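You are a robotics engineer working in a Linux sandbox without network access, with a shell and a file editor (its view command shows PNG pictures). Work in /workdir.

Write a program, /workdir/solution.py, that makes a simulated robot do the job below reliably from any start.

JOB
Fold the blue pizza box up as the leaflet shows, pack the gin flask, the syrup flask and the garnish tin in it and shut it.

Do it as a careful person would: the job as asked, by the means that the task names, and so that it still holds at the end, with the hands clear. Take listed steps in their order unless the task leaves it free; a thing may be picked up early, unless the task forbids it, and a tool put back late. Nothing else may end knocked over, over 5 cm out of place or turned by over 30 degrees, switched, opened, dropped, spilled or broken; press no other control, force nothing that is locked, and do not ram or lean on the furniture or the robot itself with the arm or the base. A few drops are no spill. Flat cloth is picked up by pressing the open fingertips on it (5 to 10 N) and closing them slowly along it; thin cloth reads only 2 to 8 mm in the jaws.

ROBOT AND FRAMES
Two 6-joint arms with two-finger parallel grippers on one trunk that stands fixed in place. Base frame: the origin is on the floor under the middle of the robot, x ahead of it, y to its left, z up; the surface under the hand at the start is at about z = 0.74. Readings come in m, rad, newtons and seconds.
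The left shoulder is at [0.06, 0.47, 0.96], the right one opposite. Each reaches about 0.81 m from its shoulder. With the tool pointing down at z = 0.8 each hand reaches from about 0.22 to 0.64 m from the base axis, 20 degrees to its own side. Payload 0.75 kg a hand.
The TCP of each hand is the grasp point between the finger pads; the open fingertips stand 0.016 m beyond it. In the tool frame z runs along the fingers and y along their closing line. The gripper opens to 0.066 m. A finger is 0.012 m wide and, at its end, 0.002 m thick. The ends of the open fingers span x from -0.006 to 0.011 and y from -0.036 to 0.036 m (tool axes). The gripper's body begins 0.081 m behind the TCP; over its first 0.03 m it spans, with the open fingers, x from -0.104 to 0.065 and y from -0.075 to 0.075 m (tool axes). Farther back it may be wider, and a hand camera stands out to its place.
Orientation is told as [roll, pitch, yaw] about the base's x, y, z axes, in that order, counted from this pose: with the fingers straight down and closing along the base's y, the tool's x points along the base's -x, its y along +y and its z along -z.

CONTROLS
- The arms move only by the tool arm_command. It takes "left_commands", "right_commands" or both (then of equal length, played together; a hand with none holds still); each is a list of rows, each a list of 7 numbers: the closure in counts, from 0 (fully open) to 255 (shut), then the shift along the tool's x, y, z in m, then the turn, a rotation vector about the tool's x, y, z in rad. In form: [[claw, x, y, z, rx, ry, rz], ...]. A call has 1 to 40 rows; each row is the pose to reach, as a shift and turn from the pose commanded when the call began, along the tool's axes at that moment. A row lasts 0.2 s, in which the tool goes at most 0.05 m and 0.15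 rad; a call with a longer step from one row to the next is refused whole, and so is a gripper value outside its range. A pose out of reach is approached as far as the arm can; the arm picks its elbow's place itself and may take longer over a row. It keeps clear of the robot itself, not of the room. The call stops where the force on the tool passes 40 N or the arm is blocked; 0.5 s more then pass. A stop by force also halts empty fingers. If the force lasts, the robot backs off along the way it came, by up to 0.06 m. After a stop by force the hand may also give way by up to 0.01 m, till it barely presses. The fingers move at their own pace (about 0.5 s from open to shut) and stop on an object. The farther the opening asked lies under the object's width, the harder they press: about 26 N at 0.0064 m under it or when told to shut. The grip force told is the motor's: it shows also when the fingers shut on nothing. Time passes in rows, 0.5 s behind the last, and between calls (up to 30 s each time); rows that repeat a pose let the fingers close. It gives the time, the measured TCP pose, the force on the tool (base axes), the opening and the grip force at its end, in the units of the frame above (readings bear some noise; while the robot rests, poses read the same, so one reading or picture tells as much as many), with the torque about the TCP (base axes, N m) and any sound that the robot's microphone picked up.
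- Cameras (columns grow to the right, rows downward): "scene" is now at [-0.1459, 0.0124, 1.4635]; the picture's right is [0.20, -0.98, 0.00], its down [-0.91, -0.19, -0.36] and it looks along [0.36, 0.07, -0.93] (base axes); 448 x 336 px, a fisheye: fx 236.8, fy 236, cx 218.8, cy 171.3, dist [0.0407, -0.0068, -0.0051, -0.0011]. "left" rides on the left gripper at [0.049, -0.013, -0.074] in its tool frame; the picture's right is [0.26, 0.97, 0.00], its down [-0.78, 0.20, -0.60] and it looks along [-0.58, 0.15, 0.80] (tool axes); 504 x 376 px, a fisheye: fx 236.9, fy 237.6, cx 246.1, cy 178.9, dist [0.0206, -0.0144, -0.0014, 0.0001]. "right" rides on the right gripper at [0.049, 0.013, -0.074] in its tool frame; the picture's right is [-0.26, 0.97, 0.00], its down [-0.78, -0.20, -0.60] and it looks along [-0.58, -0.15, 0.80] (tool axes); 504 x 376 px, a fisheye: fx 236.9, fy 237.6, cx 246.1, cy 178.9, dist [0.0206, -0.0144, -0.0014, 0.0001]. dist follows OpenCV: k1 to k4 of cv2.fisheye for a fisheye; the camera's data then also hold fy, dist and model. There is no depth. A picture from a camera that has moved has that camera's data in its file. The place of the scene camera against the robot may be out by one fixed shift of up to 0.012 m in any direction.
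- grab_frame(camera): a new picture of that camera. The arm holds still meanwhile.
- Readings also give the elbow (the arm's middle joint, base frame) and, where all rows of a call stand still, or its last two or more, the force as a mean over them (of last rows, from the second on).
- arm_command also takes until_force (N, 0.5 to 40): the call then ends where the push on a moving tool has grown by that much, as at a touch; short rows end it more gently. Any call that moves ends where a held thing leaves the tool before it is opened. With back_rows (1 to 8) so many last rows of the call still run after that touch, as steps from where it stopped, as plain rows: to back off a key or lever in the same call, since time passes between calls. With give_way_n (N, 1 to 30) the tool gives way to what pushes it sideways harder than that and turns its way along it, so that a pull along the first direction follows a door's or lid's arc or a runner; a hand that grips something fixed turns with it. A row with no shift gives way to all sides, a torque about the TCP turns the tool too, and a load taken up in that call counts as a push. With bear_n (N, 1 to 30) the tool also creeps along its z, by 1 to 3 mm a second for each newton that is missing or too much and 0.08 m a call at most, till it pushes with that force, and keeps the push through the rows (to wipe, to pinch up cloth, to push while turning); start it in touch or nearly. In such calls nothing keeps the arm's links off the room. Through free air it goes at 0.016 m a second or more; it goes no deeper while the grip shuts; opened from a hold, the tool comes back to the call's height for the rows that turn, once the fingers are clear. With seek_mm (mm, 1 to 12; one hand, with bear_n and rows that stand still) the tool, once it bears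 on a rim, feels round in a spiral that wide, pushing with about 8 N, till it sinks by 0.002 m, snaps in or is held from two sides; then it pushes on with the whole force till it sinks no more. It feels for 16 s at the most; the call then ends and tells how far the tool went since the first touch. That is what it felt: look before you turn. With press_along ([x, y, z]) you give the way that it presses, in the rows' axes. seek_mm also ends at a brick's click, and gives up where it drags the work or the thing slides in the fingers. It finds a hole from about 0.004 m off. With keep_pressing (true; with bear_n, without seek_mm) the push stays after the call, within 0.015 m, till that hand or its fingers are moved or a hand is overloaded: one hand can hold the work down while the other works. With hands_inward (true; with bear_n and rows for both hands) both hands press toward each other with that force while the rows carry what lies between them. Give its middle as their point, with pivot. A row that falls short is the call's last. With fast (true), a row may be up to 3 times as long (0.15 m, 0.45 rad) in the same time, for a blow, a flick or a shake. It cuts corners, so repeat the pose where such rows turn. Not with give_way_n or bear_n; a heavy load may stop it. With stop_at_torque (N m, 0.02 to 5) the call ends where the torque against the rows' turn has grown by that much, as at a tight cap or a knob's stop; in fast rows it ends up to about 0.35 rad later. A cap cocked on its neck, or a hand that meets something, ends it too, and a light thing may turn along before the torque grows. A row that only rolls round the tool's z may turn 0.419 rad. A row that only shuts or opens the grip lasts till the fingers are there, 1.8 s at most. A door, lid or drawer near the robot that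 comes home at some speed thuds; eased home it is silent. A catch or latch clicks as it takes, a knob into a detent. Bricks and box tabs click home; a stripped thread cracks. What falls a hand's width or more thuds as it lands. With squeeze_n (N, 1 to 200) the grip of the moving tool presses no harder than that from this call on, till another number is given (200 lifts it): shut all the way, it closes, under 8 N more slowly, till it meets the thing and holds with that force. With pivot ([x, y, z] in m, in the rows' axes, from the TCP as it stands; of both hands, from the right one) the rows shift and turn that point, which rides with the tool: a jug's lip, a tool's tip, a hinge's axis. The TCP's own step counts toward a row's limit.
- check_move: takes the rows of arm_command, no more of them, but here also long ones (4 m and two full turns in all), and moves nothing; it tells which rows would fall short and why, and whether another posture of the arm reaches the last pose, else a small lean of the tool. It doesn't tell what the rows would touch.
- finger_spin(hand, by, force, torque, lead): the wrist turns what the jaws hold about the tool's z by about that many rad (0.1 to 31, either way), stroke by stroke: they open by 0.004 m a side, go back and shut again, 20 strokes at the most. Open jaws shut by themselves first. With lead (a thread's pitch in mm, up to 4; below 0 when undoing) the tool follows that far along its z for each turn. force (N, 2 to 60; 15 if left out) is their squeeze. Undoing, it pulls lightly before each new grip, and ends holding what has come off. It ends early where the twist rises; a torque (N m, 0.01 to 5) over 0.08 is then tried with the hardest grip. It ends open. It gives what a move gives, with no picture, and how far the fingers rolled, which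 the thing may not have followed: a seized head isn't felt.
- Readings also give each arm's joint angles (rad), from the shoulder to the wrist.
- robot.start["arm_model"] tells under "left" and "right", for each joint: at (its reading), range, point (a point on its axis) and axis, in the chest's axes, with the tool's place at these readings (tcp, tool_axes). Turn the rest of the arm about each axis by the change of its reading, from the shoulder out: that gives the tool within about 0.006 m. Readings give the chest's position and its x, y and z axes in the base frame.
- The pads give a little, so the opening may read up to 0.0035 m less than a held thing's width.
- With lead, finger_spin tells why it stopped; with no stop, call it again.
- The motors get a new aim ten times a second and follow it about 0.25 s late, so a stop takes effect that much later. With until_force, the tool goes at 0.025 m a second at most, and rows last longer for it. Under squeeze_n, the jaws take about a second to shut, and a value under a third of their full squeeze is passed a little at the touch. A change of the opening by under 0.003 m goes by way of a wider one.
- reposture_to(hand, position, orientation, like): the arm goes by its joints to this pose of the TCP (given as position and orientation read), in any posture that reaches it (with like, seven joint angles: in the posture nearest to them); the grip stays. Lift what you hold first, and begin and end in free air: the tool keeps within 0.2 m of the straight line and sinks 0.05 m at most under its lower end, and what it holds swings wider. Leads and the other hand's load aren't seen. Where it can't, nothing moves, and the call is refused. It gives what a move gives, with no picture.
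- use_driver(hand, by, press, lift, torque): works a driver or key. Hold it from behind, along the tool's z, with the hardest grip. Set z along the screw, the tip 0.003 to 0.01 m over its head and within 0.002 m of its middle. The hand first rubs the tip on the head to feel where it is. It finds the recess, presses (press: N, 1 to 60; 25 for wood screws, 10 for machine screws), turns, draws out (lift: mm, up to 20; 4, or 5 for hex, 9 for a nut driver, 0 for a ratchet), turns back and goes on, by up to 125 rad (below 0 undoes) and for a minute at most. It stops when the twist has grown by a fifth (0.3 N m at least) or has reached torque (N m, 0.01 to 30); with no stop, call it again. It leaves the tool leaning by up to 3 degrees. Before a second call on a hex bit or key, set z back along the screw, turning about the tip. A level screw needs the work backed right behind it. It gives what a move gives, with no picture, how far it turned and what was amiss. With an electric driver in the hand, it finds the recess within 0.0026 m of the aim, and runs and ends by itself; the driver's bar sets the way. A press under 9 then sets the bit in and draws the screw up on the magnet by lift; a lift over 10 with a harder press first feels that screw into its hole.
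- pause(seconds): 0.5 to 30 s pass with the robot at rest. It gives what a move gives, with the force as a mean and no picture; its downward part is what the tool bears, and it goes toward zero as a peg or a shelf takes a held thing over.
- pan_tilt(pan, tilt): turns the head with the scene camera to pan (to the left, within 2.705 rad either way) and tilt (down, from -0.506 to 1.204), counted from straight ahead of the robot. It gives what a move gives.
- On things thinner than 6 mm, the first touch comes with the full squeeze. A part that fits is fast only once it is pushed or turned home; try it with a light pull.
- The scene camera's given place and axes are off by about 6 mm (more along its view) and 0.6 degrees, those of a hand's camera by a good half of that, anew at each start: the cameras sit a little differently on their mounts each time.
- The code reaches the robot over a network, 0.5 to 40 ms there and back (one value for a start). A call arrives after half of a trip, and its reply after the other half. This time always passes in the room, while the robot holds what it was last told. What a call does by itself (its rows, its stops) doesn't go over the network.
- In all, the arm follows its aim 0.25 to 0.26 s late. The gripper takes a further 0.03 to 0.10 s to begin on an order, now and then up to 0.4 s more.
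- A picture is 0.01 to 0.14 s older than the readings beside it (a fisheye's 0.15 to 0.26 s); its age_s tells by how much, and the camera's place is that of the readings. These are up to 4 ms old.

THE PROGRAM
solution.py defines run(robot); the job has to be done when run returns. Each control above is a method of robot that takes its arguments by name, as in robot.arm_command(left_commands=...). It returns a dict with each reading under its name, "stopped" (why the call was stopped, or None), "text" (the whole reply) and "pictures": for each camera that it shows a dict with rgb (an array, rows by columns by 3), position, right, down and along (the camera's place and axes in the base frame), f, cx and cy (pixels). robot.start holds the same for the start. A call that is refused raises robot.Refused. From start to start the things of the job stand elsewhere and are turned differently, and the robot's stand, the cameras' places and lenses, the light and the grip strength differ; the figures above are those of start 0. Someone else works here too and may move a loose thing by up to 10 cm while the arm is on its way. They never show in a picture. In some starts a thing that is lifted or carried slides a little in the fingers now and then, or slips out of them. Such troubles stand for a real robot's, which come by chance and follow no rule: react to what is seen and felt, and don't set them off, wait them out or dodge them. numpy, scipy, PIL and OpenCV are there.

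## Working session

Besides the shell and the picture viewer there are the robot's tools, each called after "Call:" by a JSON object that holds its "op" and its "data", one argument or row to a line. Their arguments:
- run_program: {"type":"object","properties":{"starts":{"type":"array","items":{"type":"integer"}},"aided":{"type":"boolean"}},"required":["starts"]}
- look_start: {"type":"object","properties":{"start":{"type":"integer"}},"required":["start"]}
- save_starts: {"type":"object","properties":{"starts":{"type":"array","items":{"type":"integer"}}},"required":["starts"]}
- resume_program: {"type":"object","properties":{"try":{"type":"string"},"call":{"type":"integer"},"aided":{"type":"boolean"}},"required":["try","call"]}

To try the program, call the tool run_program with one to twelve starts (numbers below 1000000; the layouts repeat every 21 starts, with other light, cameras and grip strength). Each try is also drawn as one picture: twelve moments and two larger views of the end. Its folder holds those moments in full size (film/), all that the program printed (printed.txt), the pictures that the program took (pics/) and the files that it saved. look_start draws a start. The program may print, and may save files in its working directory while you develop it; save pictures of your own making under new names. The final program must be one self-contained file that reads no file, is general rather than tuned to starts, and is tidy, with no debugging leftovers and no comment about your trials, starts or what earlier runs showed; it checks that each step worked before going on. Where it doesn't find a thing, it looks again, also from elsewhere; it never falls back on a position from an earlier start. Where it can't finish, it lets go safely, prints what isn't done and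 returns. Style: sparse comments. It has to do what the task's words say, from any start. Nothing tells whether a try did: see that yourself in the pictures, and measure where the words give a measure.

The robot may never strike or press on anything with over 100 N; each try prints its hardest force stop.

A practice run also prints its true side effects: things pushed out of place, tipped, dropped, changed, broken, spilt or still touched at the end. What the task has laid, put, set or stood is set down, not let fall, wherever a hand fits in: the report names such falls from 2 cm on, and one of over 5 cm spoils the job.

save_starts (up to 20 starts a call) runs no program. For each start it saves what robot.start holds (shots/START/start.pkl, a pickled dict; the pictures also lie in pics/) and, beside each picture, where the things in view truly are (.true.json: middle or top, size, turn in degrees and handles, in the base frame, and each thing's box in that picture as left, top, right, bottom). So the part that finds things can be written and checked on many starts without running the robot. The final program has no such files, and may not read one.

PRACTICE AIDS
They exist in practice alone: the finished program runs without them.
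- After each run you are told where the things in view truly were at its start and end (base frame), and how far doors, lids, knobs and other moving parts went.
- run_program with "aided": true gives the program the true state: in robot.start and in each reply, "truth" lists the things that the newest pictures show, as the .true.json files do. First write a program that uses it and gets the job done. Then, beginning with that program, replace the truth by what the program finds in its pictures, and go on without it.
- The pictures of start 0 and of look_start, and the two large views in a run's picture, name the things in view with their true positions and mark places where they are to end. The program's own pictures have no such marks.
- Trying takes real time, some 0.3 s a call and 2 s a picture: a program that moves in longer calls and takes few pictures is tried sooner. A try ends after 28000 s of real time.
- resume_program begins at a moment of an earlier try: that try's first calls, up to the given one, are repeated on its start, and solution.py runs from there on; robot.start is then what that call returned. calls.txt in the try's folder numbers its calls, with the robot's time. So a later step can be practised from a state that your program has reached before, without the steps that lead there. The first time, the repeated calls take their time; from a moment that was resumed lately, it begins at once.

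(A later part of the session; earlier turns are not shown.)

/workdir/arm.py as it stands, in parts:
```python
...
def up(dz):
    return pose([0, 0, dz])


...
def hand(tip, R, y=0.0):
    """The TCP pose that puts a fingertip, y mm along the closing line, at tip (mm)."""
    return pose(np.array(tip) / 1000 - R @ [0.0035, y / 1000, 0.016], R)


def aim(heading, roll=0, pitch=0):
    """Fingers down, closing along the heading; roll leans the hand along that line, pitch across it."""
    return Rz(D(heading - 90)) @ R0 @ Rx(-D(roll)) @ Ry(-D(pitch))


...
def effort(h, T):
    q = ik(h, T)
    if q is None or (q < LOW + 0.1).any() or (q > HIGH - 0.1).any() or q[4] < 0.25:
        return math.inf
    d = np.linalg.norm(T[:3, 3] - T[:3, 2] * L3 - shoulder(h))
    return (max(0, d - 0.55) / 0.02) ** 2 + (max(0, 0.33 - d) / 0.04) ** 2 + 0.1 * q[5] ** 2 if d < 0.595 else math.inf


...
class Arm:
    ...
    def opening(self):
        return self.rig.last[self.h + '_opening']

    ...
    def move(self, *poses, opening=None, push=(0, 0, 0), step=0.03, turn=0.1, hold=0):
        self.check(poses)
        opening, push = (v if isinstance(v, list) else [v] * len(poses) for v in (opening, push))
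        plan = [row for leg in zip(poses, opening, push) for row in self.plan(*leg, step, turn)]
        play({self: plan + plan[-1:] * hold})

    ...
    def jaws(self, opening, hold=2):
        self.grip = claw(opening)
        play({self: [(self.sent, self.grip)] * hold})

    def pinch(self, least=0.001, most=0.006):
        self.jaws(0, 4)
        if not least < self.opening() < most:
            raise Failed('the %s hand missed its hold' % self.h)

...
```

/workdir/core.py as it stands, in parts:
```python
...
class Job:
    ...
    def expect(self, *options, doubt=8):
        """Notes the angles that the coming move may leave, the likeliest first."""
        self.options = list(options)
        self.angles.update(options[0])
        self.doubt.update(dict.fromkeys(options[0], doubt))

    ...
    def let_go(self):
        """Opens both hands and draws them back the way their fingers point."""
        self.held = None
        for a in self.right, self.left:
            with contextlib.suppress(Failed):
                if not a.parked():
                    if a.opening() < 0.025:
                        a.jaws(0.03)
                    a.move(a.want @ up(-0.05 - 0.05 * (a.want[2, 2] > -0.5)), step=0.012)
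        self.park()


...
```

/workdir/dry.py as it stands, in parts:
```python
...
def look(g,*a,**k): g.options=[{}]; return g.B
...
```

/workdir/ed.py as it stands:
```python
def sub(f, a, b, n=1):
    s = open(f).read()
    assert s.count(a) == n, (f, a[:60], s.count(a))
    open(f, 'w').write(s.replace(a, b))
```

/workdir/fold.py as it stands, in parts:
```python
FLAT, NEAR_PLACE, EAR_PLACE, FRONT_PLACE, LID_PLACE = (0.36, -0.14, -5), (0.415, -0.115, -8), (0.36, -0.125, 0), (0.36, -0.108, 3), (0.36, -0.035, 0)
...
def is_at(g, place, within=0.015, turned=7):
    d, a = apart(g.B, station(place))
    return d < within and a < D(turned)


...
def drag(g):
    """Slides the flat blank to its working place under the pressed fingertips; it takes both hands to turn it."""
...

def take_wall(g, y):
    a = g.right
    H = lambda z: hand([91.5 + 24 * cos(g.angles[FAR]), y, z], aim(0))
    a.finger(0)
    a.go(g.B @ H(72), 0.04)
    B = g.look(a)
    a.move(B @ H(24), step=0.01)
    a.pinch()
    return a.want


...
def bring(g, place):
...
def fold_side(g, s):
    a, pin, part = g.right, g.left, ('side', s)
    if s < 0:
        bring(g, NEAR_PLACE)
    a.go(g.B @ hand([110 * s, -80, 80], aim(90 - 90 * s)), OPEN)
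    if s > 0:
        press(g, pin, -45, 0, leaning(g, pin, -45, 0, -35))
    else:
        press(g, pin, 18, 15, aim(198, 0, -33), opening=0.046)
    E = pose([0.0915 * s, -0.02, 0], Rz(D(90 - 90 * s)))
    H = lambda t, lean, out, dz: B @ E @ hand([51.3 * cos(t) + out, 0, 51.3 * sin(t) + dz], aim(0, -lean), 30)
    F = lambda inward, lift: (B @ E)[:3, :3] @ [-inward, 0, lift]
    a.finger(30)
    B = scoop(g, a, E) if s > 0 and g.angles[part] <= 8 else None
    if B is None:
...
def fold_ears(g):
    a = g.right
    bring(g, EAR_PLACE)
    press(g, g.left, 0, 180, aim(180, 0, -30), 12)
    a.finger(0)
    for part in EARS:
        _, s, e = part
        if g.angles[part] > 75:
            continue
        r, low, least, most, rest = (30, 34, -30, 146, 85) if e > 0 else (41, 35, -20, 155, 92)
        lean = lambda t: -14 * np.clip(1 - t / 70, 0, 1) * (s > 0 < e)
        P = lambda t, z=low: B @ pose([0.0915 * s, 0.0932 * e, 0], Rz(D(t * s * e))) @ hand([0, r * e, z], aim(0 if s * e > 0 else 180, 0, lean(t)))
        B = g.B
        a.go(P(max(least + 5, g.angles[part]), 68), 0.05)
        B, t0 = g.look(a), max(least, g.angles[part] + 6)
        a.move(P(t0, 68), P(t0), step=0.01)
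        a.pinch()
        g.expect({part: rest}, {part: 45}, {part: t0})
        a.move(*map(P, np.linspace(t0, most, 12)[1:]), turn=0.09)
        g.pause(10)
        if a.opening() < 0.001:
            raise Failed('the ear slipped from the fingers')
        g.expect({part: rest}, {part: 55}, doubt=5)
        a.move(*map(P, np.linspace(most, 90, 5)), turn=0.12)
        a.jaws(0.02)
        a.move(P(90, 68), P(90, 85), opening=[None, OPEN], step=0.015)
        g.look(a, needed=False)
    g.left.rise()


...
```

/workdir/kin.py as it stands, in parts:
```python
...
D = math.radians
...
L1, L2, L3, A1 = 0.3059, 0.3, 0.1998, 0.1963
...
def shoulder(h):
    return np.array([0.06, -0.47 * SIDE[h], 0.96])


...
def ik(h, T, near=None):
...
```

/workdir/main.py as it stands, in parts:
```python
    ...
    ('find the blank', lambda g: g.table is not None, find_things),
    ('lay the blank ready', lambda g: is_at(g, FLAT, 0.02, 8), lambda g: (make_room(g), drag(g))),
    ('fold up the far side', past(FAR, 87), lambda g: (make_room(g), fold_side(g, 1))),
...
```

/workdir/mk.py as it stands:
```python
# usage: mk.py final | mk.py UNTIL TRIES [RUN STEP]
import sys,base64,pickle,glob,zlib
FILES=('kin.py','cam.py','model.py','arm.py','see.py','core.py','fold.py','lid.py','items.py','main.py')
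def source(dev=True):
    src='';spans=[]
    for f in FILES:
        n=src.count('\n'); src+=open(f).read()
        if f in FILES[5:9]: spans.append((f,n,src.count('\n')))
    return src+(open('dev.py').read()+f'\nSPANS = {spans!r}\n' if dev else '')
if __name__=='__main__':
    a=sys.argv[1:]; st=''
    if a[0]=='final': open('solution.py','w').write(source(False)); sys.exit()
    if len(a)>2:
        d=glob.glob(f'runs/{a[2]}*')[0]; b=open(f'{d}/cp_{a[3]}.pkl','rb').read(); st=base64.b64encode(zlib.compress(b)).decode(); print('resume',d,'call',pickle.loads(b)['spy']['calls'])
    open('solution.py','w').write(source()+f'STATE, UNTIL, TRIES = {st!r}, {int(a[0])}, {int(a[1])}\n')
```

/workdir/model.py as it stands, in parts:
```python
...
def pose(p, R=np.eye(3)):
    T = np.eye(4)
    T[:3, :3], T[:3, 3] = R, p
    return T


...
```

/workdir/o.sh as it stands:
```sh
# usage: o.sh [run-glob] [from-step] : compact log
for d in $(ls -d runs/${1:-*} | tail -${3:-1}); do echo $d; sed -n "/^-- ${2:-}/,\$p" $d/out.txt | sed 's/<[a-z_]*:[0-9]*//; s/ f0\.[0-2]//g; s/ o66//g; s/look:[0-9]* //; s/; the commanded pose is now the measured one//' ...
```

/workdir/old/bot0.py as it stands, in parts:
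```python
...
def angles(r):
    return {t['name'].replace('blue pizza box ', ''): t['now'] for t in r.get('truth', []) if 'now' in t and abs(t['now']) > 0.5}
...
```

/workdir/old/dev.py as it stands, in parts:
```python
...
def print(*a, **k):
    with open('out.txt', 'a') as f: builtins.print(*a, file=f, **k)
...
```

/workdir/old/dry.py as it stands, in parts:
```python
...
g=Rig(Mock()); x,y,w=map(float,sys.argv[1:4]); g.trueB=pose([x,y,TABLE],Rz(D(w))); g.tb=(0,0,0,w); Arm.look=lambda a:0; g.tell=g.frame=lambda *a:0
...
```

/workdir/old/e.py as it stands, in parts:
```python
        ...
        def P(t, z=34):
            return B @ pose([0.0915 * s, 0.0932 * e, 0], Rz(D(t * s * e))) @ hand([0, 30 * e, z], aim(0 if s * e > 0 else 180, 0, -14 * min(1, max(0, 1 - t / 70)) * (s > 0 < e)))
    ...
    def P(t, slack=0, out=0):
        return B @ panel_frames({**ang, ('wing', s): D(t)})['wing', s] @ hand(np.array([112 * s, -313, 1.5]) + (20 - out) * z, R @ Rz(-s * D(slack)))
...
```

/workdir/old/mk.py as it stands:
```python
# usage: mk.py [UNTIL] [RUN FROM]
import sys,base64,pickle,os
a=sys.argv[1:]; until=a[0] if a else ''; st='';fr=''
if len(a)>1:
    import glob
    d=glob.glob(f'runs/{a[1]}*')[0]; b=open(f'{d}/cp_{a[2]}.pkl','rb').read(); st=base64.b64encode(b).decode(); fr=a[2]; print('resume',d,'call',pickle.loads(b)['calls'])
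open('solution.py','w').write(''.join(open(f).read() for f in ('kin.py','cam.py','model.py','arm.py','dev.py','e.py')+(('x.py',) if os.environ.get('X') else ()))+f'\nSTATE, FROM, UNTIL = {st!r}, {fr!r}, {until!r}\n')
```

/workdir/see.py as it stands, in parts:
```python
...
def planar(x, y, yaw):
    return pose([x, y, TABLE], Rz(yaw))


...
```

```bash
cd /workdir && cat > t.py <<'EOF'
from mk import source
exec(source(False))
for dx,dy,yaw in [(0,0,-5),(.01,0,-5),(.02,0,-5),(0,.02,-5),(.02,0,1),(.014,.014,3),(0,0,3)]:
    B=planar(.36+dx,-.14+dy,D(yaw)); out=[]
    for y in (-.02,-.035):
        E=pose([.0915,y,0]); T=B@E@hand([51.3+3,0,0],aim(0,-20),30)
        out.append(round(np.linalg.norm(T[:3,3]-T[:3,2]*L3-shoulder('right'))*1000)); out.append(ik('right',T) is not None)
    print(dx,dy,yaw,out)
EOF
python3 t.py; grep -h -A1 "drag:68 l\|drag:68 r" runs/07[3-6]*/out.txt | grep -o "box=[-0-9,]*" | tr '\n' ' '; for d in runs/07[2-6]*; do grep -c "drag:65" $d/out.txt; done | tr '\n' ' '; python3 sm.py 07 | grep -o " 1:[-0-9,]*" | tr '\n' ' '
```

```text
0 0 -5 [568, True, 560, True]
0.01 0 -5 [577, True, 568, True]
0.02 0 -5 [585, True, 577, True]
0 0.02 -5 [579, True, 570, True]
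0.02 0 1 [598, True, 591, True]
0.014 0.014 3 [605, True, 597, True]
0 0 3 [585, True, 578, True]
box=349,-142,-13,0 box=359,-138,-6,0 box=345,-139,-12,0 box=341,-134,-10,0 box=361,-139,-5,0 box=380,-142,1,0 0 0 0 0 1 2 1 2 1 3 2 4 2 2 2 1 2 1 1 1  1:366,-142,-8,0  1:358,-137,-6,0  1:364,-149,-2,0  1:353,-123,-6,0  1:416,-211,-23,0  1:358,-144,-5,0  1:349,-142,-13,0  1:362,-136,-6,0  1:359,-138,-6,0  1:350,-143,-8,0  1:345,-139,-12,0  1:341,-134,-10,0  1:371,-158,-8,0  1:361,-139,-5,0  1:368,-150,-8,0  1:359,-149,-8,0  1:360,-146,-7,0  1:366,-142,-2,0  1:362,-148,-10,0  1:380,-142,1,0  1:368,-144,-7,0 
```

```bash
cd /workdir && cat lid.py
```

```text
def hold(g, place=LID_PLACE):
    """The left hand takes the tray by its front wall, if it has not, and keeps it at the place."""
    a = g.left
    if g.held is None:
        H = lambda z: hand([0, 93, z], aim(90, 0, 10))
        a.finger(0)
        a.go(g.B @ H(75), 0.045)
        B = g.look(a)
        a.move(B @ H(75), B @ H(24), step=0.012)
        a.pinch(0.005, 0.014)
        g.held = np.linalg.inv(g.B) @ a.want
    g.B = station(place)
    a.move(g.B @ g.held, step=0.008, turn=0.04)
    a.move(a.want, push=(0, 0, -4))
    a.rest()


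def release(g):
    if g.held is not None:
        g.left.jaws(0.03)
        g.left.rise(0.06)
        g.held = None


def swung(yaw):
    """The lid's working place, turned about the middle of the front wall."""
    x, y, _ = LID_PLACE
    return x + 0.093 * sin(yaw), y + 0.093 * (1 - cos(yaw)), yaw


def fold_back(g):
    """The left hand tips the tray to lift the lid's end; the right forks the lid there and swings it up."""
    a, holder = g.right, g.left
    g.park(a)
    hold(g)
    B, flat = g.B, holder.want
    a.finger(0)
    a.go(B @ hand([0, -135, 75], aim(0)), OPEN)
    A = g.look(a, needed=False)
    # An ear that stands out would meet the rising wall edge on.
    a.move(*[A @ hand([0, y, z], aim(0)) for y, z in ((-130, 22), (-81, 22), (-88, 70))], step=0.008)
    tipped = lambda t: B @ twist([0, 0, 0, -D(t), 0, 0], [0, 0.098, 0]) @ np.linalg.inv(B) @ flat
    arc = lambda t, r=196: B @ hand([0, -96.5 - r * cos(t), r * sin(t)], axes([0, sin(t - 14), cos(t - 14)], [0, cos(t - 14), -sin(t - 14)]), -33)
    a.finger(-33)
    a.go(pose([0, -0.11, 0.02]) @ arc(25), OPEN)
    more = max(0, 18 - 0.6 * g.angles['back'])
    holder.move(tipped(more / 2), tipped(more), turn=0.05)
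    a.move(arc(25), step=0.015)
    holder.move(tipped(more / 2), tipped(-4), turn=0.05)
    holder.move(holder.want, push=(0, 0, -4))
    holder.rest()
    g.expect({'back': 35}, {'back': 15}, {'back': 0}, doubt=6)
    g.doubt['lid'] = 3
    a.move(*map(arc, (32, 40, 50, 60, 70, 80, 90, 97)), step=0.015)
    g.pause(8)
    a.move(*map(arc, (85, 70, 55, 38)), arc(38, 310), step=0.025)
    g.look(a, needed=False)
    g.watch()


def fold_wing(g, s):
    """Turns the wing in a loose fork, so that the lid is left free."""
    a, part = g.right, ('wing', s)
    hold(g, swung(-3 if s > 0 else 10))
    z = np.array([-s * sin(12), cos(12), 0])
    R = axes([0, 0, 1], z)
    P = lambda t, slack=0, out=0: B @ panel_frames({**g.angles, part: t})[part] @ hand([112 * s, -313, 1.5] + (20 - out) * z, R @ Rz(-s * D(slack)))
    B, t0 = g.B, g.angles[part]
    a.finger(0)
    a.go(up(0.035) @ P(t0, 0, 60), 0.05)
    a.settle(up(0.035) @ P(t0, 0, 45))
    B, t0 = g.look(a), g.angles[part]
    a.move(P(t0, 0, 45), P(t0), step=0.012)
    a.jaws(0.009, 3)
    g.expect({part: 56}, {part: 28}, {part: t0})
    a.move(*[P(t, 21) for t in np.linspace(t0, 105, 9)], turn=0.08)
    g.pause(5)
    a.move(P(90, 21), P(75, 21), P(60, 5), turn=0.12)
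    a.jaws(0.03)
    a.move(P(60, 0, 60), step=0.015)
    a.move(up(0.02) @ P(60, 0, 75), opening=OPEN)
    g.look(a)


def fold_flap(g):
    a = g.right
    hold(g)
    P = lambda t, out=0: B @ panel_frames({**g.angles, 'flap': t})['flap'] @ hand([0, -352 - out, 1.5], axes([0, 0, 1], [0, 1, 0]))
    B, t0 = g.B, g.angles['flap']
    a.finger(0)
    a.go(up(0.035) @ P(t0, 55), OPEN)
    a.settle(up(0.035) @ P(t0, 40))
    B, t0 = g.look(a), g.angles['flap']
    a.move(P(t0, 40), P(t0), step=0.012)
    a.pinch()
    g.expect({'flap': 72}, {'flap': 35}, {'flap': t0})
    a.move(*map(P, np.linspace(t0, 124, 11)[1:]), turn=0.08)
    g.pause(10)
    a.move(P(110), P(95), P(75), turn=0.12)
    a.jaws(0.03)
    a.move(P(75, 45), step=0.015)
    g.watch()


def flatten_flap(g):
    """Squeezes the flap toward the lid, so that it springs back to no less than a right angle."""
    a = g.right
    hold(g)
    lid = lambda: B @ panel_frames(g.angles)['lid']
    P = lambda s, z, width, tilt=0: lid() @ hand([0, -330.8 + s, z], axes([0, -sin(tilt), cos(tilt)], [0, cos(tilt), sin(tilt)]), -width / 2)
    B = g.B
    a.finger(-33)
    a.go(P(-50, -15, 66, 20), OPEN)
    a.settle(P(-30, -15, 66, 20))
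    B = g.look(a, needed=False)
    a.finger(-22)
    a.move(P(-25, -12, 44, 20), opening=0.044, hold=2)
    a.settle(P(-10, -12, 44, 20), 0.003)
    g.expect({'flap': 94}, {'flap': 72})
    a.move(P(5, -12, 44, 20), P(18, -9, 40, 20), P(30, -2, 32, 15), P(42, 3, 26, 8), opening=[0.044, 0.04, 0.032, 0.026], step=0.004, push=lid()[:3, 1] * 4)
    a.finger(-9)
    a.move(P(48, 3, 22, 3), P(50, 3, 18), opening=[0.022, 0.017], step=0.003, hold=2)
    g.pause(10)
    a.finger(-33)
    a.move(P(50, -5, 66), opening=OPEN, step=0.008, hold=2)
    a.move(P(-30, -8, 66), P(-50, -8, 66), step=0.02)
    g.look(a, needed=False)


def lid_angles(t, bent=0):
    """How the back wall and the lid share a swing of t in all."""
    bend = max(bent, np.clip((t - 36) / 7, 0, 6))
    return {'back': min(90, t - bend), 'lid': max(bend, t - 90)}


def corner(t, x, s=1, off=0, bent=0):
    """One finger behind the lid, swung by t, and the other outside its wing at x."""
    F = panel_frames(lid_angles(t, bent))['lid']
    e = np.interp(t, (36, 90, 120, 180), (5, 15, 32, 50)) if s > 0 else 92
    R = axes(Rx(-D(max(t, 42))) @ [-60.2, 0, -27 * s], [0, cos(e), -sin(e)])
    return hand(apply(F, np.array([s * (x - 60), -267.6 + 20 * (s < 0), -off - 1]) / 1000) * 1000, R, 33 * s)


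def from_front(x, y, z, dip):
    return hand([x, y, z], axes([1, 0, 0], [0, -cos(dip), -sin(dip)]))


def swing(g):
    return g.angles['back'] + g.angles['lid']


WINGS_IN = {('wing', 1): 88, ('wing', -1): 88}
SPRUNG = {'back': 46, 'lid': 22}


def tuck_wings(g):
    """Swings the lid over against a finger that stops the tray, and squeezes both wings in between the walls."""
    a, b = g.right, g.left
    if not is_at(g, LID_PLACE, 0.012, 4):
        hold(g)
        release(g)
    b.finger(0)
    b.go(g.B @ from_front(25, 150, 80, 40), OPEN)
    b.settle(g.B @ from_front(25, 125, 50, 40))
    B = g.look(b)
    b.move(B @ from_front(25, 108, 36, 40), B @ from_front(25, 99, 36, 40), step=0.005)
    b.rest()
    A, t0, bent = g.B, swing(g), g.angles['lid']
    a.finger(33)
    a.go(pose([0, -0.1, 0.01]) @ A @ corner(t0, 116, 1, 15, bent), OPEN)
    a.move(A @ corner(t0, 116, 1, 15, bent), step=0.015)
    g.expect(lid_angles(124), lid_angles(136), SPRUNG, lid_angles(t0, bent), doubt=6)
    a.move(*[A @ corner(t, 116, bent=bent) for t in np.linspace(t0 + 5, 128, 8)], step=0.015)
    g.pause(5)
    b.move(*[B @ from_front(25, y, z, 40) for y, z in ((115, 38), (145, 90), (145, 220))], step=0.02)
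    b.finger(-33)
    T = up(0.08) @ g.B @ corner(124, 125, -1, 5)
    b.go(pose([0, 0.06, 0]) @ T)
    b.move(T)
    B, t0 = g.look(b), swing(g)
    shift, turn = apart(g.B, A)
    if t0 < 112 or shift > 0.02 or turn > D(7):
        raise Failed('the lid did not come over squarely')
    A = A @ pose((corner(128, 116) - corner(t0, 116))[:3, 3] * [0, 1, 1])
    b.settle(up(0.02) @ B @ corner(t0, 125, -1))
    b.move(B @ corner(t0, 125, -1), step=0.008)

    def both(way, x, inward, on, step):
        F = lambda s: B[:3, :3] @ [-s * inward, on * cos(way[0]), -on * sin(way[0])]
        together({a: ([A @ corner(t, x) for t in way], F(1)), b: ([B @ corner(t, x, -1) for t in way], F(-1))}, step)

    g.expect({**lid_angles(143), **WINGS_IN}, *[{**lid, **dict.fromkeys(WINGS_IN, 56)} for lid in (lid_angles(140), SPRUNG)], doubt=6)
    both([t0], 104, 1, 0.5, 0.004)
    both([t0], 76, 10, 0.5, 0.004)
    both(np.linspace(t0, 143, 5)[1:], 76, 10, 2, 0.005)
    both([143], 104, 0, 0, 0.008)
    b.rise(0.11)
    b.move(pose([0, 0.17, 0]) @ b.want)
    b.go(g.B @ hand([0, 170, 130], aim(0, 0, 20)))
    g.look(b)
    if not tucked(g):
        raise Failed('a wing stayed outside')


def tucked(g):
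    return swing(g) > 134 and min(map(g.angles.get, WINGS_IN)) > 76


def shut(g):
    """Lowers the lid while the left fingertips steer its flap behind the front wall, and presses it home."""
    a, b = g.right, g.left
    a.finger(33)
    A = a.want @ np.linalg.inv(corner(143, 104))
    if a.parked():
        a.go(g.B @ corner(swing(g), 110, off=45), OPEN)
        A = g.look(a)
        a.move(A @ corner(swing(g), 110, off=10), step=0.01)
    t0 = np.clip(swing(g), 158, 168)

    def steer(t, out=0):
        _, y, z = apply(panel_frames({**lid_angles(t), 'flap': 102})['flap'], [0, -0.359, 0]) * 1000
        return B @ from_front(0, y + out, max(z, 66), 25)

    B = g.B
    b.finger(0)
    a.move(*[A @ corner(t, 104) for t in np.linspace(swing(g), t0, 3)], step=0.008, push=(0, 0, -2))
    g.expect(lid_angles(t0), doubt=4)
    b.go(steer(t0, 70), OPEN)
    b.settle(steer(t0, 40))
    B = g.look(b, needed=False)
    b.move(steer(t0, 15), steer(t0), step=0.005)
    g.expect(lid_angles(179), lid_angles(166), doubt=4)
    way = np.linspace(t0, 171, 5)[1:]
    together({a: ([A @ corner(t, 104) for t in way], (0, 0, -4)), b: (list(map(steer, way)), (0, 0, 0))}, 0.004)
    b.move(steer(171, 25), up(0.04) @ steer(171, 70), step=0.01)
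    a.move(A @ corner(176, 104), A @ corner(180, 108), push=(0, 0, -14), step=0.005)
    g.pause(10)
    a.rise(0.08)
    g.look(b)
    g.park()
```

```bash
cd /workdir && python3 - <<'EOF'
from ed import sub
sub('core.py', """                    if a.opening() < 0.025:
                        a.jaws(0.03)
                    a.move(a.want @ up(""", """                    if a.opening() < 0.025:
                        a.jaws(0.03)
                    a.move(a.want, up(0.004 * (a.want[2, 2] < -0.5)) @ a.want)
                    a.move(a.want @ up(""")
sub('fold.py', """def take_wall(g, y):""", """def ready(g):
    return is_at(g, FLAT, 0.02, 8) and effort('right', g.B @ hand([155, -20, 0], aim(0, -20), 30)) < math.inf


def take_wall(g, y):""")
sub('fold.py', """    if s < 0:
        bring(g, NEAR_PLACE)
""", """    if s < 0:
        bring(g, NEAR_PLACE)
    elif g.angles[part] <= 8 and not ready(g):
        drag(g)
""")
sub('main.py', "lambda g: is_at(g, FLAT, 0.02, 8),", "ready,")
sub('fold.py', """        B, t0 = g.look(a), max(least, g.angles[part] + 6)
        a.move(P(t0, 68), P(t0), step=0.01)
        a.pinch()
""", """        B, t0 = g.look(a), g.angles[part] + 6 if g.angles[part] > 15 else least
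        a.move(P(t0, 68), P(t0), step=0.01)
        g.expect({part: -40}, {part: 45}, {part: 85}, {part: 0})
        a.pinch()
""")
EOF
python3 dry.py 2 4 6 7 2>&1 | tail -9; python3 mk.py 99 4
```

```text
2
   t 927 calls 382 cpu 4 {'fold_ears:239 wrist': np.float64(2.9)}
4
   t 919 calls 379 cpu 4 {'fold_ears:239 wrist': np.float64(2.9)}
6
   t 921 calls 380 cpu 4 {'fold_ears:239 wrist': np.float64(2.9)}
7
   t 909 calls 369 cpu 4 {'fold_ears:239 wrist': np.float64(2.9)}
```

Call:
{"op": "run_program", "data": {
  "starts": [2,4,6,7],
  "aided": true
}}

```text
start 2: the program ran to its end; ended at 920 s after 476 calls; force stops 3, the hardest at 40 N; side effects: kit front is still touched; kit inner is still touched; picture: runs/077_start2/film.png
truly, at the start (base frame, m): blue pizza box middle [0.329, -0.241, 0.741], turned 172.0 degrees; gin flask middle [0.393, 0.144, 0.751], turned 102.0 degrees; blue pizza box inside top [0.329, -0.242, 0.743], turned 172.0 degrees; syrup flask middle [0.372, 0.036, 0.751], turned 99.0 degrees; garnish tin middle [0.528, 0.018, 0.752], turned -57.0 degrees; blue pizza box left side middle [0.445, -0.257, 0.741], turned to 0.0 degrees (shut 90.0, open 0.0); blue pizza box front wall middle [0.346, -0.12, 0.741], turned to -0.0 degrees (shut 90.0, open 0.0); blue pizza box wall top middle [0.35, -0.091, 0.741], turned to -0.0 degrees (shut 90.0, open 0.0); blue pizza box back wall middle [0.312, -0.362, 0.741], turned to -0.0 degrees (shut 90.0, open 0.0); blue pizza box right side middle [0.213, -0.224, 0.741], turned to 0.0 degrees (shut 90.0, open 0.0); blue pizza box left front ear middle [0.462, -0.136, 0.741], turned to -0.0 degrees (shut 90.0, open 0.0); blue pizza box inner wall middle [0.354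, -0.063, 0.741], turned to 0.0 degrees (shut 90.0, open 0.0); blue pizza box left back ear middle [0.427, -0.378, 0.741], turned to 0.0 degrees (shut 90.0, open 0.0); blue pizza box right front ear middle [0.23, -0.103, 0.741], turned to -0.0 degrees (shut 90.0, open 0.0); blue pizza box right back ear middle [0.196, -0.345, 0.741], turned to 0.0 degrees (shut 90.0, open 0.0); blue pizza box lid middle [0.295, -0.478, 0.741], turned to 0.0 degrees (shut 90.0, open 0.0)
truly, at the end (base frame, m): blue pizza box middle [0.354, -0.046, 0.742], turned 175.0 degrees; gin flask middle [0.393, 0.144, 0.751], turned 102.0 degrees; blue pizza box inside top [0.354, -0.048, 0.744], turned 175.0 degrees; syrup flask middle [0.275, 0.146, 0.751], turned 22.0 degrees; garnish tin middle [0.483, 0.167, 0.752], turned -28.0 degrees; blue pizza box wall top middle [0.363, 0.045, 0.794], turned to 86.5 degrees (shut 90.0, open 0.0); blue pizza box inner wall middle [0.363, 0.043, 0.769], turned to 94.0 degrees (shut 90.0, open 0.0); blue pizza box front wall middle [0.363, 0.049, 0.769], turned to 90.5 degrees (shut 90.0, open 0.0); blue pizza box right front ear middle [0.301, 0.052, 0.768], turned to 90.0 degrees (shut 90.0, open 0.0); blue pizza box right side middle [0.263, -0.038, 0.768], turned to 90.1 degrees (shut 90.0, open 0.0); blue pizza box left side middle [0.446, -0.055, 0.768], turned to 89.9 degrees (shut 90.0, open 0.0); blue pizza box right back ear middle [0.283, -0.132, 0.767], turned to 92.3 degrees (shut 90.0, open 0.0); blue pizza box left back ear middle [0.409, -0.144, 0.767], turned to 92.4 degrees (shut 90.0, open 0.0); blue pizza box back wall middle [0.344, -0.161, 0.759], turned to 43.3 degrees (shut 90.0, open 0.0); blue pizza box lid flap middle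 [0.324, -0.381, 0.745], turned to 1.1 degrees (shut 90.0, open 0.0); blue pizza box lid middle [0.334, -0.27, 0.762], turned to -52.0 degrees (shut 90.0, open 0.0)
truly, parts that move: blue pizza box left side turns from 90 (shut) to 0 (open) degrees: 0 at the start, 0 to 159.6 on the way, 89.9 at the end; blue pizza box front wall turns from 90 (shut) to 0 (open) degrees: -0 at the start, -3.9 to 90.5 on the way, 90.5 at the end; blue pizza box wall top turns from 90 (shut) to 0 (open) degrees: -0 at the start, -0.1 to 98.5 on the way, 86.5 at the end; blue pizza box back wall turns from 90 (shut) to 0 (open) degrees: -0 at the start, -2.7 to 90.6 on the way, 43.3 at the end; blue pizza box right side turns from 90 (shut) to 0 (open) degrees: 0 at the start, 0 to 158.1 on the way, 90.1 at the end; blue pizza box left front ear turns from 90 (shut) to 0 (open) degrees: -0 at the start, -73.7 to 141.1 on the way, 89.6 at the end; blue pizza box inner wall turns from 90 (shut) to 0 (open) degrees: 0 at the start, 0 to 101.2 on the way, 94 at the end; blue pizza box left back ear turns from 90 (shut) to 0 (open) degrees: 0 at the start, -73.6 to 155 on the way, 92.4 at the end

start 4: the program ran to its end; ended at 1079 s after 579 calls; force stops 0; side effects: none; picture: runs/077_start4/film.png
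truly, at the start (base frame, m): blue pizza box middle [0.473, -0.176, 0.741], turned -161.0 degrees; gin flask middle [0.304, 0.15, 0.751], turned -132.0 degrees; blue pizza box inside top [0.474, -0.177, 0.743], turned -161.0 degrees; syrup flask middle [0.417, 0.061, 0.751], turned -45.0 degrees; garnish tin middle [0.536, 0.184, 0.752], turned 85.0 degrees; blue pizza box right side middle [0.362, -0.214, 0.741], turned to 0.0 degrees (shut 90.0, open 0.0); blue pizza box right front ear middle [0.322, -0.098, 0.741], turned to -0.0 degrees (shut 90.0, open 0.0); blue pizza box inner wall middle [0.414, -0.006, 0.741], turned to 0.0 degrees (shut 90.0, open 0.0); blue pizza box front wall middle [0.433, -0.06, 0.741], turned to -0.0 degrees (shut 90.0, open 0.0); blue pizza box wall top middle [0.424, -0.033, 0.741], turned to -0.0 degrees (shut 90.0, open 0.0); blue pizza box right back ear middle [0.402, -0.329, 0.741], turned to 0.0 degrees (shut 90.0, open 0.0); blue pizza box back wall middle [0.513, -0.291, 0.741], turned to -0.0 degrees (shut 90.0, open 0.0); blue pizza box left front ear middle [0.544, -0.022, 0.741], turned to -0.0 degrees (shut 90.0, open 0.0); blue pizza box left side middle [0.584, -0.137, 0.741], turned to 0.0 degrees (shut 90.0, open 0.0)
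truly, at the end (base frame, m): blue pizza box middle [0.357, -0.041, 0.741], turned 176.0 degrees; blue pizza box inside top [0.357, -0.042, 0.743], turned 176.0 degrees; blue pizza box wall top middle [0.364, 0.053, 0.793], turned to 81.4 degrees (shut 90.0, open 0.0); blue pizza box front wall middle [0.364, 0.056, 0.767], turned to 89.5 degrees (shut 90.0, open 0.0); blue pizza box inner wall middle [0.363, 0.049, 0.768], turned to 97.8 degrees (shut 90.0, open 0.0); siphon spout middle [0.492, 0.43, 0.778], turned -90.0 degrees; riser tube middle [0.49, 0.53, 0.831], turned -90.0 degrees; blue pizza box back wall middle [0.351, -0.137, 0.767], turned to 90.5 degrees (shut 90.0, open 0.0); soda charger middle [0.49, 0.48, 0.778], turned -90.0 degrees
truly, parts that move: blue pizza box right side turns from 90 (shut) to 0 (open) degrees: 0 at the start, 0 to 157.7 on the way, 89.9 at the end; blue pizza box right front ear turns from 90 (shut) to 0 (open) degrees: -0 at the start, -67.6 to 144.4 on the way, 89.6 at the end; blue pizza box inner wall turns from 90 (shut) to 0 (open) degrees: 0 at the start, 0 to 109.6 on the way, 97.8 at the end; blue pizza box front wall turns from 90 (shut) to 0 (open) degrees: -0 at the start, -3.2 to 90.5 on the way, 89.5 at the end; blue pizza box wall top turns from 90 (shut) to 0 (open) degrees: -0 at the start, -0.2 to 98.1 on the way, 81.4 at the end; blue pizza box right back ear turns from 90 (shut) to 0 (open) degrees: 0 at the start, -67.5 to 155.8 on the way, 92.7 at the end; blue pizza box back wall turns from 90 (shut) to 0 (open) degrees: -0 at the start, -2.7 to 90.6 on the way, 90.5 at the end; blue pizza box left front ear turns from 90 (shut) to 0 (open) degrees: -0 at the start, -66.3 to 143.4 on the way, 89.6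 at the end

start 6: the program ran to its end; ended at 178 s after 120 calls; force stops 0; side effects: none; picture: runs/077_start6/film.png
truly, at the start (base frame, m): blue pizza box middle [0.345, -0.154, 0.741], turned -151.0 degrees; gin flask middle [0.403, 0.104, 0.751], turned 162.0 degrees; blue pizza box inside top [0.346, -0.155, 0.743], turned -151.0 degrees; syrup flask middle [0.566, -0.017, 0.751], turned -108.0 degrees; garnish tin middle [0.49, 0.144, 0.752], turned -61.0 degrees; blue pizza box back wall middle [0.405, -0.26, 0.741], turned to -0.0 degrees (shut 90.0, open 0.0); blue pizza box left back ear middle [0.507, -0.202, 0.741], turned to 0.0 degrees (shut 90.0, open 0.0); blue pizza box left side middle [0.447, -0.096, 0.741], turned to 0.0 degrees (shut 90.0, open 0.0); blue pizza box left front ear middle [0.387, 0.011, 0.741], turned to -0.0 degrees (shut 90.0, open 0.0); blue pizza box right back ear middle [0.303, -0.317, 0.741], turned to 0.0 degrees (shut 90.0, open 0.0); blue pizza box lid middle [0.463, -0.362, 0.741], turned to 0.0 degrees (shut 90.0, open 0.0); blue pizza box right side middle [0.243, -0.211, 0.741], turned to 0.0 degrees (shut 90.0, open 0.0); siphon spout middle [0.492, 0.38, 0.778], turned -90.0 degrees; blue pizza box left lid wing middle [0.558, -0.312, 0.741], turned to 0.0 degrees (shut 90.0, open 0.0); blue pizza box inner wall middle [0.257, 0.003, 0.741], turned to 0.0 degrees (shut 90.0, open 0.0); blue pizza box right lid wing middle [0.371, -0.418, 0.741], turned to 0.0 degrees (shut 90.0, open 0.0)
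truly, at the end (base frame, m): blue pizza box middle [0.358, -0.149, 0.741], turned 177.0 degrees; gin flask middle [0.277, 0.176, 0.751], turned -153.0 degrees; blue pizza box inside top [0.358, -0.15, 0.743], turned 177.0 degrees; syrup flask middle [0.36, 0.199, 0.751], turned -61.0 degrees; garnish tin middle [0.49, 0.144, 0.752], turned -61.0 degrees; blue pizza box right lid wing middle [0.239, -0.386, 0.742], turned to 0.1 degrees (shut 90.0, open 0.0); blue pizza box lid middle [0.346, -0.387, 0.741], turned to -0.0 degrees (shut 90.0, open 0.0); blue pizza box lid flap middle [0.341, -0.5, 0.742], turned to 0.1 degrees (shut 90.0, open 0.0); blue pizza box right back ear middle [0.235, -0.264, 0.742], turned to 0.0 degrees (shut 90.0, open 0.0); blue pizza box back wall middle [0.352, -0.271, 0.741], turned to -0.0 degrees (shut 90.0, open 0.0); blue pizza box left lid wing middle [0.453, -0.396, 0.742], turned to 0.2 degrees (shut 90.0, open 0.0); riser tube middle [0.49, 0.48, 0.831], turned -90.0 degrees; siphon spout middle [0.492, 0.38, 0.778], turned -90.0 degrees; soda charger middle [0.49, 0.43, 0.778], turned -90.0 degrees; blue pizza box left back ear middle [0.469, -0.276, 0.742], turned to 0.0 degrees (shut 90.0, open 0.0); blue pizza box right side middle [0.241, -0.143, 0.742], turned to 0.0 degrees (shut 90.0, open 0.0)
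truly, parts that move: blue pizza box back wall turns from 90 (shut) to 0 (open) degrees: -0 at the start, -0 to -0 on the way, -0 at the end; blue pizza box left back ear turns from 90 (shut) to 0 (open) degrees: 0 at the start, 0 to 0 on the way, 0 at the end; blue pizza box left side turns from 90 (shut) to 0 (open) degrees: 0 at the start, 0 to 0.1 on the way, 0.1 at the end; blue pizza box left front ear turns from 90 (shut) to 0 (open) degrees: -0 at the start, -0 to -0 on the way, 0 at the end; blue pizza box right back ear turns from 90 (shut) to 0 (open) degrees: 0 at the start, 0 to 0 on the way, 0 at the end; blue pizza box lid turns from 90 (shut) to 0 (open) degrees: 0 at the start, 0 to 0 on the way, -0 at the end; blue pizza box right side turns from 90 (shut) to 0 (open) degrees: 0 at the start, 0 to 0 on the way, 0 at the end; blue pizza box left lid wing turns from 90 (shut) to 0 (open) degrees: 0 at the start, 0 to 0.2 on the way, 0.2 at the end

start 7: the program ran to its end; ended at 213 s after 152 calls; force stops 0; side effects: none; picture: runs/077_start7/film.png
truly, at the start (base frame, m): blue pizza box middle [0.445, -0.097, 0.741], turned -167.0 degrees; gin flask middle [0.304, 0.135, 0.751], turned 140.0 degrees; blue pizza box inside top [0.445, -0.099, 0.743], turned -167.0 degrees; syrup flask middle [0.336, 0.238, 0.751], turned 76.0 degrees; garnish tin middle [0.448, 0.203, 0.752], turned 19.0 degrees; siphon spout middle [0.492, 0.48, 0.778], turned -90.0 degrees; riser tube middle [0.49, 0.58, 0.831], turned -90.0 degrees; soda charger middle [0.49, 0.53, 0.778], turned -90.0 degrees; charger holder middle [0.62, 0.455, 0.777], turned -90.0 degrees; blue pizza box right front ear middle [0.303, -0.005, 0.741],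 turned to -0.0 degrees (shut 90.0, open 0.0); drying block middle [0.49, 0.53, 0.76], turned -90.0 degrees; blue pizza box right side middle [0.331, -0.124, 0.741], turned to 0.0 degrees (shut 90.0, open 0.0); blue pizza box inner wall middle [0.404, 0.077, 0.741], turned to 0.0 degrees (shut 90.0, open 0.0); blue pizza box front wall middle [0.417, 0.022, 0.741], turned to -0.0 degrees (shut 90.0, open 0.0); blue pizza box wall top middle [0.411, 0.05, 0.741], turned to -0.0 degrees (shut 90.0, open 0.0); blue pizza box right back ear middle [0.359, -0.243, 0.741], turned to 0.0 degrees (shut 90.0, open 0.0)
truly, at the end (base frame, m): blue pizza box middle [0.368, -0.132, 0.742], turned 177.0 degrees; gin flask middle [0.289, 0.178, 0.751], turned -115.0 degrees; blue pizza box inside top [0.368, -0.134, 0.743], turned 177.0 degrees; syrup flask middle [0.336, 0.238, 0.751], turned 76.0 degrees; garnish tin middle [0.448, 0.203, 0.752], turned 19.0 degrees; blue pizza box right lid wing middle [0.248, -0.369, 0.742], turned to 0.2 degrees (shut 90.0, open 0.0); blue pizza box lid middle [0.355, -0.371, 0.741], turned to -0.0 degrees (shut 90.0, open 0.0); blue pizza box lid flap middle [0.349, -0.484, 0.742], turned to 0.1 degrees (shut 90.0, open 0.0); blue pizza box right back ear middle [0.245, -0.248, 0.742], turned to 0.0 degrees (shut 90.0, open 0.0); blue pizza box back wall middle [0.361, -0.254, 0.741], turned to 0.0 degrees (shut 90.0, open 0.0); blue pizza box left lid wing middle [0.462, -0.38, 0.742], turned to 0.2 degrees (shut 90.0, open 0.0); siphon spout middle [0.492, 0.48, 0.778], turned -90.0 degrees; blue pizza box left back ear middle [0.478, -0.26, 0.742], turned to 0.0 degrees (shut 90.0, open 0.0); blue pizza box inner wall middle [0.377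, 0.047, 0.742], turned to 0.1 degrees (shut 90.0, open 0.0)
truly, parts that move: blue pizza box right front ear turns from 90 (shut) to 0 (open) degrees: -0 at the start, -0 to -0 on the way, 0 at the end; blue pizza box right side turns from 90 (shut) to 0 (open) degrees: 0 at the start, 0 to 0 on the way, 0 at the end; blue pizza box inner wall turns from 90 (shut) to 0 (open) degrees: 0 at the start, 0 to 0.1 on the way, 0.1 at the end; blue pizza box front wall turns from 90 (shut) to 0 (open) degrees: -0 at the start, -0.1 to -0 on the way, -0.1 at the end; blue pizza box wall top turns from 90 (shut) to 0 (open) degrees: -0 at the start, -0.1 to -0 on the way, 0 at the end; blue pizza box right back ear turns from 90 (shut) to 0 (open) degrees: 0 at the start, 0 to 0 on the way, 0 at the end; blue pizza box back wall turns from 90 (shut) to 0 (open) degrees: -0 at the start, -0.1 to -0 on the way, 0 at the end; blue pizza box left front ear turns from 90 (shut) to 0 (open) degrees: -0 at the start, -0 to -0 on the way, 0 at the end
```

```bash
cd /workdir; sh o.sh 077_start6 1 | cut -c1-200 | tail -32; sh o.sh 077_start7 1 | cut -c1-200 | tail -42; python3 sm.py 077_start2; python3 sm.py 077_start4
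```

```text
#45 carry:62 l[186 202 41]
#46 carry:62 l[186 202 42]
#47 carry:62 l[183 201 43]
#48 carry:63 l[183 200 10]
#49 carry:64 l[183 200 10] o39 f28.9
#50 carry:67 l[183 200 48] o39 f28.9 gin=405,103,162,0,50
#51 carry:68 l[100 323 54] o39 f28.9 gin=280,171,-153,0,55
#52 set_down:88 l[100 325 48] o39 f28.7 gin=278,172,-153,1,49
#53 set_down:88 l[100 326 43] o39 f28.4 gin=278,173,-153,1,44
#54 set_down:91 l[100 329 10] o39 f28.9 gin=277,176,-153,0,11
#55 set_down:92 l[100 331 5] o46
#56 set_down:93 l[101 325 94]
   items #58 spot:37 gin[3 -2 3]
   item gin[2 -1 4] z0
   see #62 132/132 odd3 local[4 4 -1] world[1 4] 1 
   see #71 109/148 odd2 local[-3 -1 -2] world[1 2] 1 
#78 drag:65 l[60 172 2] r[9 -243 4] box=363,-145,2,0
#79 drag:68 r[16 -239 39]
#80 drag:68 l[58 168 31]
   see #83 watch:96 157/159 odd1 local[1 5 0] world[1 5] -0 
   see #86 131/132 odd4 local[2 2 -1] world[1 4] 0 
   see #95 98/114 odd2 local[-2 -1 -2] world[1 1] 1 
#101 drag:65 l[6 174 4] r[27 -240 3] box=361,-144,-2,0
#102 drag:68 r[33 -238 38]
#103 drag:68 l[3 169 34] box=362,-141,-3,0
   see #106 watch:96 162/167 odd2 local[1 5 0] world[1 5] -0 
   see #109 155/195 odd3 local[-1 6 -1] world[0 5] 0 
#116 drag:65 r[2 -62 3] box=358,-148,-3,0
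#117 drag:68 r[5 -58 37]
   see #119 watch:96 157/157 odd0 local[2 6 0] world[2 6] -0 
GAVE UP lay the blank ready tries
END back=-0 e+-=0 s+=0 e++=0 e--=0 lid=-0 s-=0 w+=0 inner=0 w-=0 front=0 top=-0 flap=0 e-+=0
#65 carry:58 l[-96 291 88]
   items #67 spot:37 gin[5 -13 -4] syr[10 -13 4]
   item gin[5 -12 -5] z0
#68 carry:62 l[-93 281 45]
#69 carry:62 l[-94 286 40]
#70 carry:62 l[-92 283 46]
#71 carry:62 l[-93 285 44]
#72 carry:63 l[-93 286 8]
#73 carry:64 l[-93 287 7] o40 f22.6 gin=296,167,-134,0,11
#74 carry:67 l[-93 286 48] o40 f22.7 gin=296,166,-135,0,51
#75 carry:68 l[-99 298 47] o40 f23.1 gin=288,179,-114,1,50
#76 set_down:88 l[-98 301 41] o40 f22.8 gin=289,181,-113,1,44
#77 set_down:88 l[-97 297 43] o40 f22.7 gin=290,178,-115,2,46
#78 set_down:91 l[-99 298 8] o40 f23.4 gin=289,179,-115,2,12
#79 set_down:92 l[-99 297 6] o46
#80 set_down:93 l[-99 295 97]
   items #82 spot:37 gin[9 -13 -5]
   item gin[7 -12 -4] z0
   see #86 132/132 odd0 local[1 -2 1] world[-1 -2] 1 
   see #95 95/106 odd22 local[-7 -14 2] world[-5 -8] -1 
#98 press:26 l[-9 159 9] f0.8
#100 press:28 l[-9 159 8] f0.3
#101 drag:65 l[-13 155 7] f1.9 r[6 -252 4] box=381,-131,0,0
#102 drag:68 r[13 -249 38]
#103 drag:68 l[-9 158 37]
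   see #106 watch:96 157/161 odd0 local[0 -2 0] world[0 -2] 1 
   see #109 128/127 odd0 local[3 -1 1] world[-1 -2] 1 
   see #117 92/93 odd22 local[-10 -13 1] world[-6 -7] -0 
#121 press:27 l[-9 158 7] f0.6
#122 press:28 l[-9 159 7] f0.8
#123 drag:65 l[-6 157 8] r[24 -248 4] box=372,-131,-2,0
#124 drag:68 r[29 -246 38]
#125 drag:68 l[-4 158 34]
   see #128 watch:96 161/167 odd2 local[0 -2 0] world[0 -2] 0 
   see #131 130/130 odd0 local[-2 -2 1] world[-1 -2] 0 
   see #140 94/95 odd21 local[-9 -14 1] world[-6 -8] -0 
#146 drag:65 l[-3 159 8] r[35 -244 4] box=368,-132,-3,0
#147 drag:68 r[42 -241 40]
#148 drag:68 l[-3 159 35]
   see #151 watch:96 161/165 odd5 local[-1 -2 0] world[-1 -2] 0 
GAVE UP lay the blank ready tries
END e-+=0 s-=0 inner=0 front=-0 top=0 e--=0 back=0 e++=0 s+=0 w-=0 lid=-0 flap=0 e+-=0 w+=0
== 077_start2
  1:360,-145,-9,0 2:95 3:18 4:94/90 5:84/85/89/90 6:16 click2 
   #367 roll_front:313 !stopped in row 7 (left hand): the force on the tool passed its limit at 40 N (the readings are from after the 
   #369 squeeze:293<roll_front:314 !stopped in row 2 (right hand): the force on the tool passed its limit at 40 N (the readings are from after the
   #380 squeeze:293<roll_front:328 !stopped in row 4 (left hand): the force on the tool passed its limit at 40 N (the readings are from after the 
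 7:89/85/95 8: 
   #472 GAVE UP fold up the back wall tries
 9:44/-52 
  END s+=90 front=90 top=86 back=43 s-=90 e++=90 inner=94 e+-=92 e-+=90 e--=92 lid=-52 w-=1 w+=0 flap=1
== 077_start4
  1:357,-140,-4,0 2:94 3:18 4:93/90 5:85/86/90/91 6:16 7:90/78/102 click2 8: 9:91/-0.5 10:56 11:57 12:73/34 13:93/36/-0.8 14:350,-88,54,1,15 15:387,-19,178,0,14 16:321,-18,176,1,14 17:91/54/90/90 18:357,-41,-4,0/92/93 
  -- DONE t 1079 
  END s-=90 e-+=90 inner=98 front=90 top=81 e--=93 back=90 e++=90 s+=91 w-=88 e+-=92 lid=92 w+=88 flap=93
```

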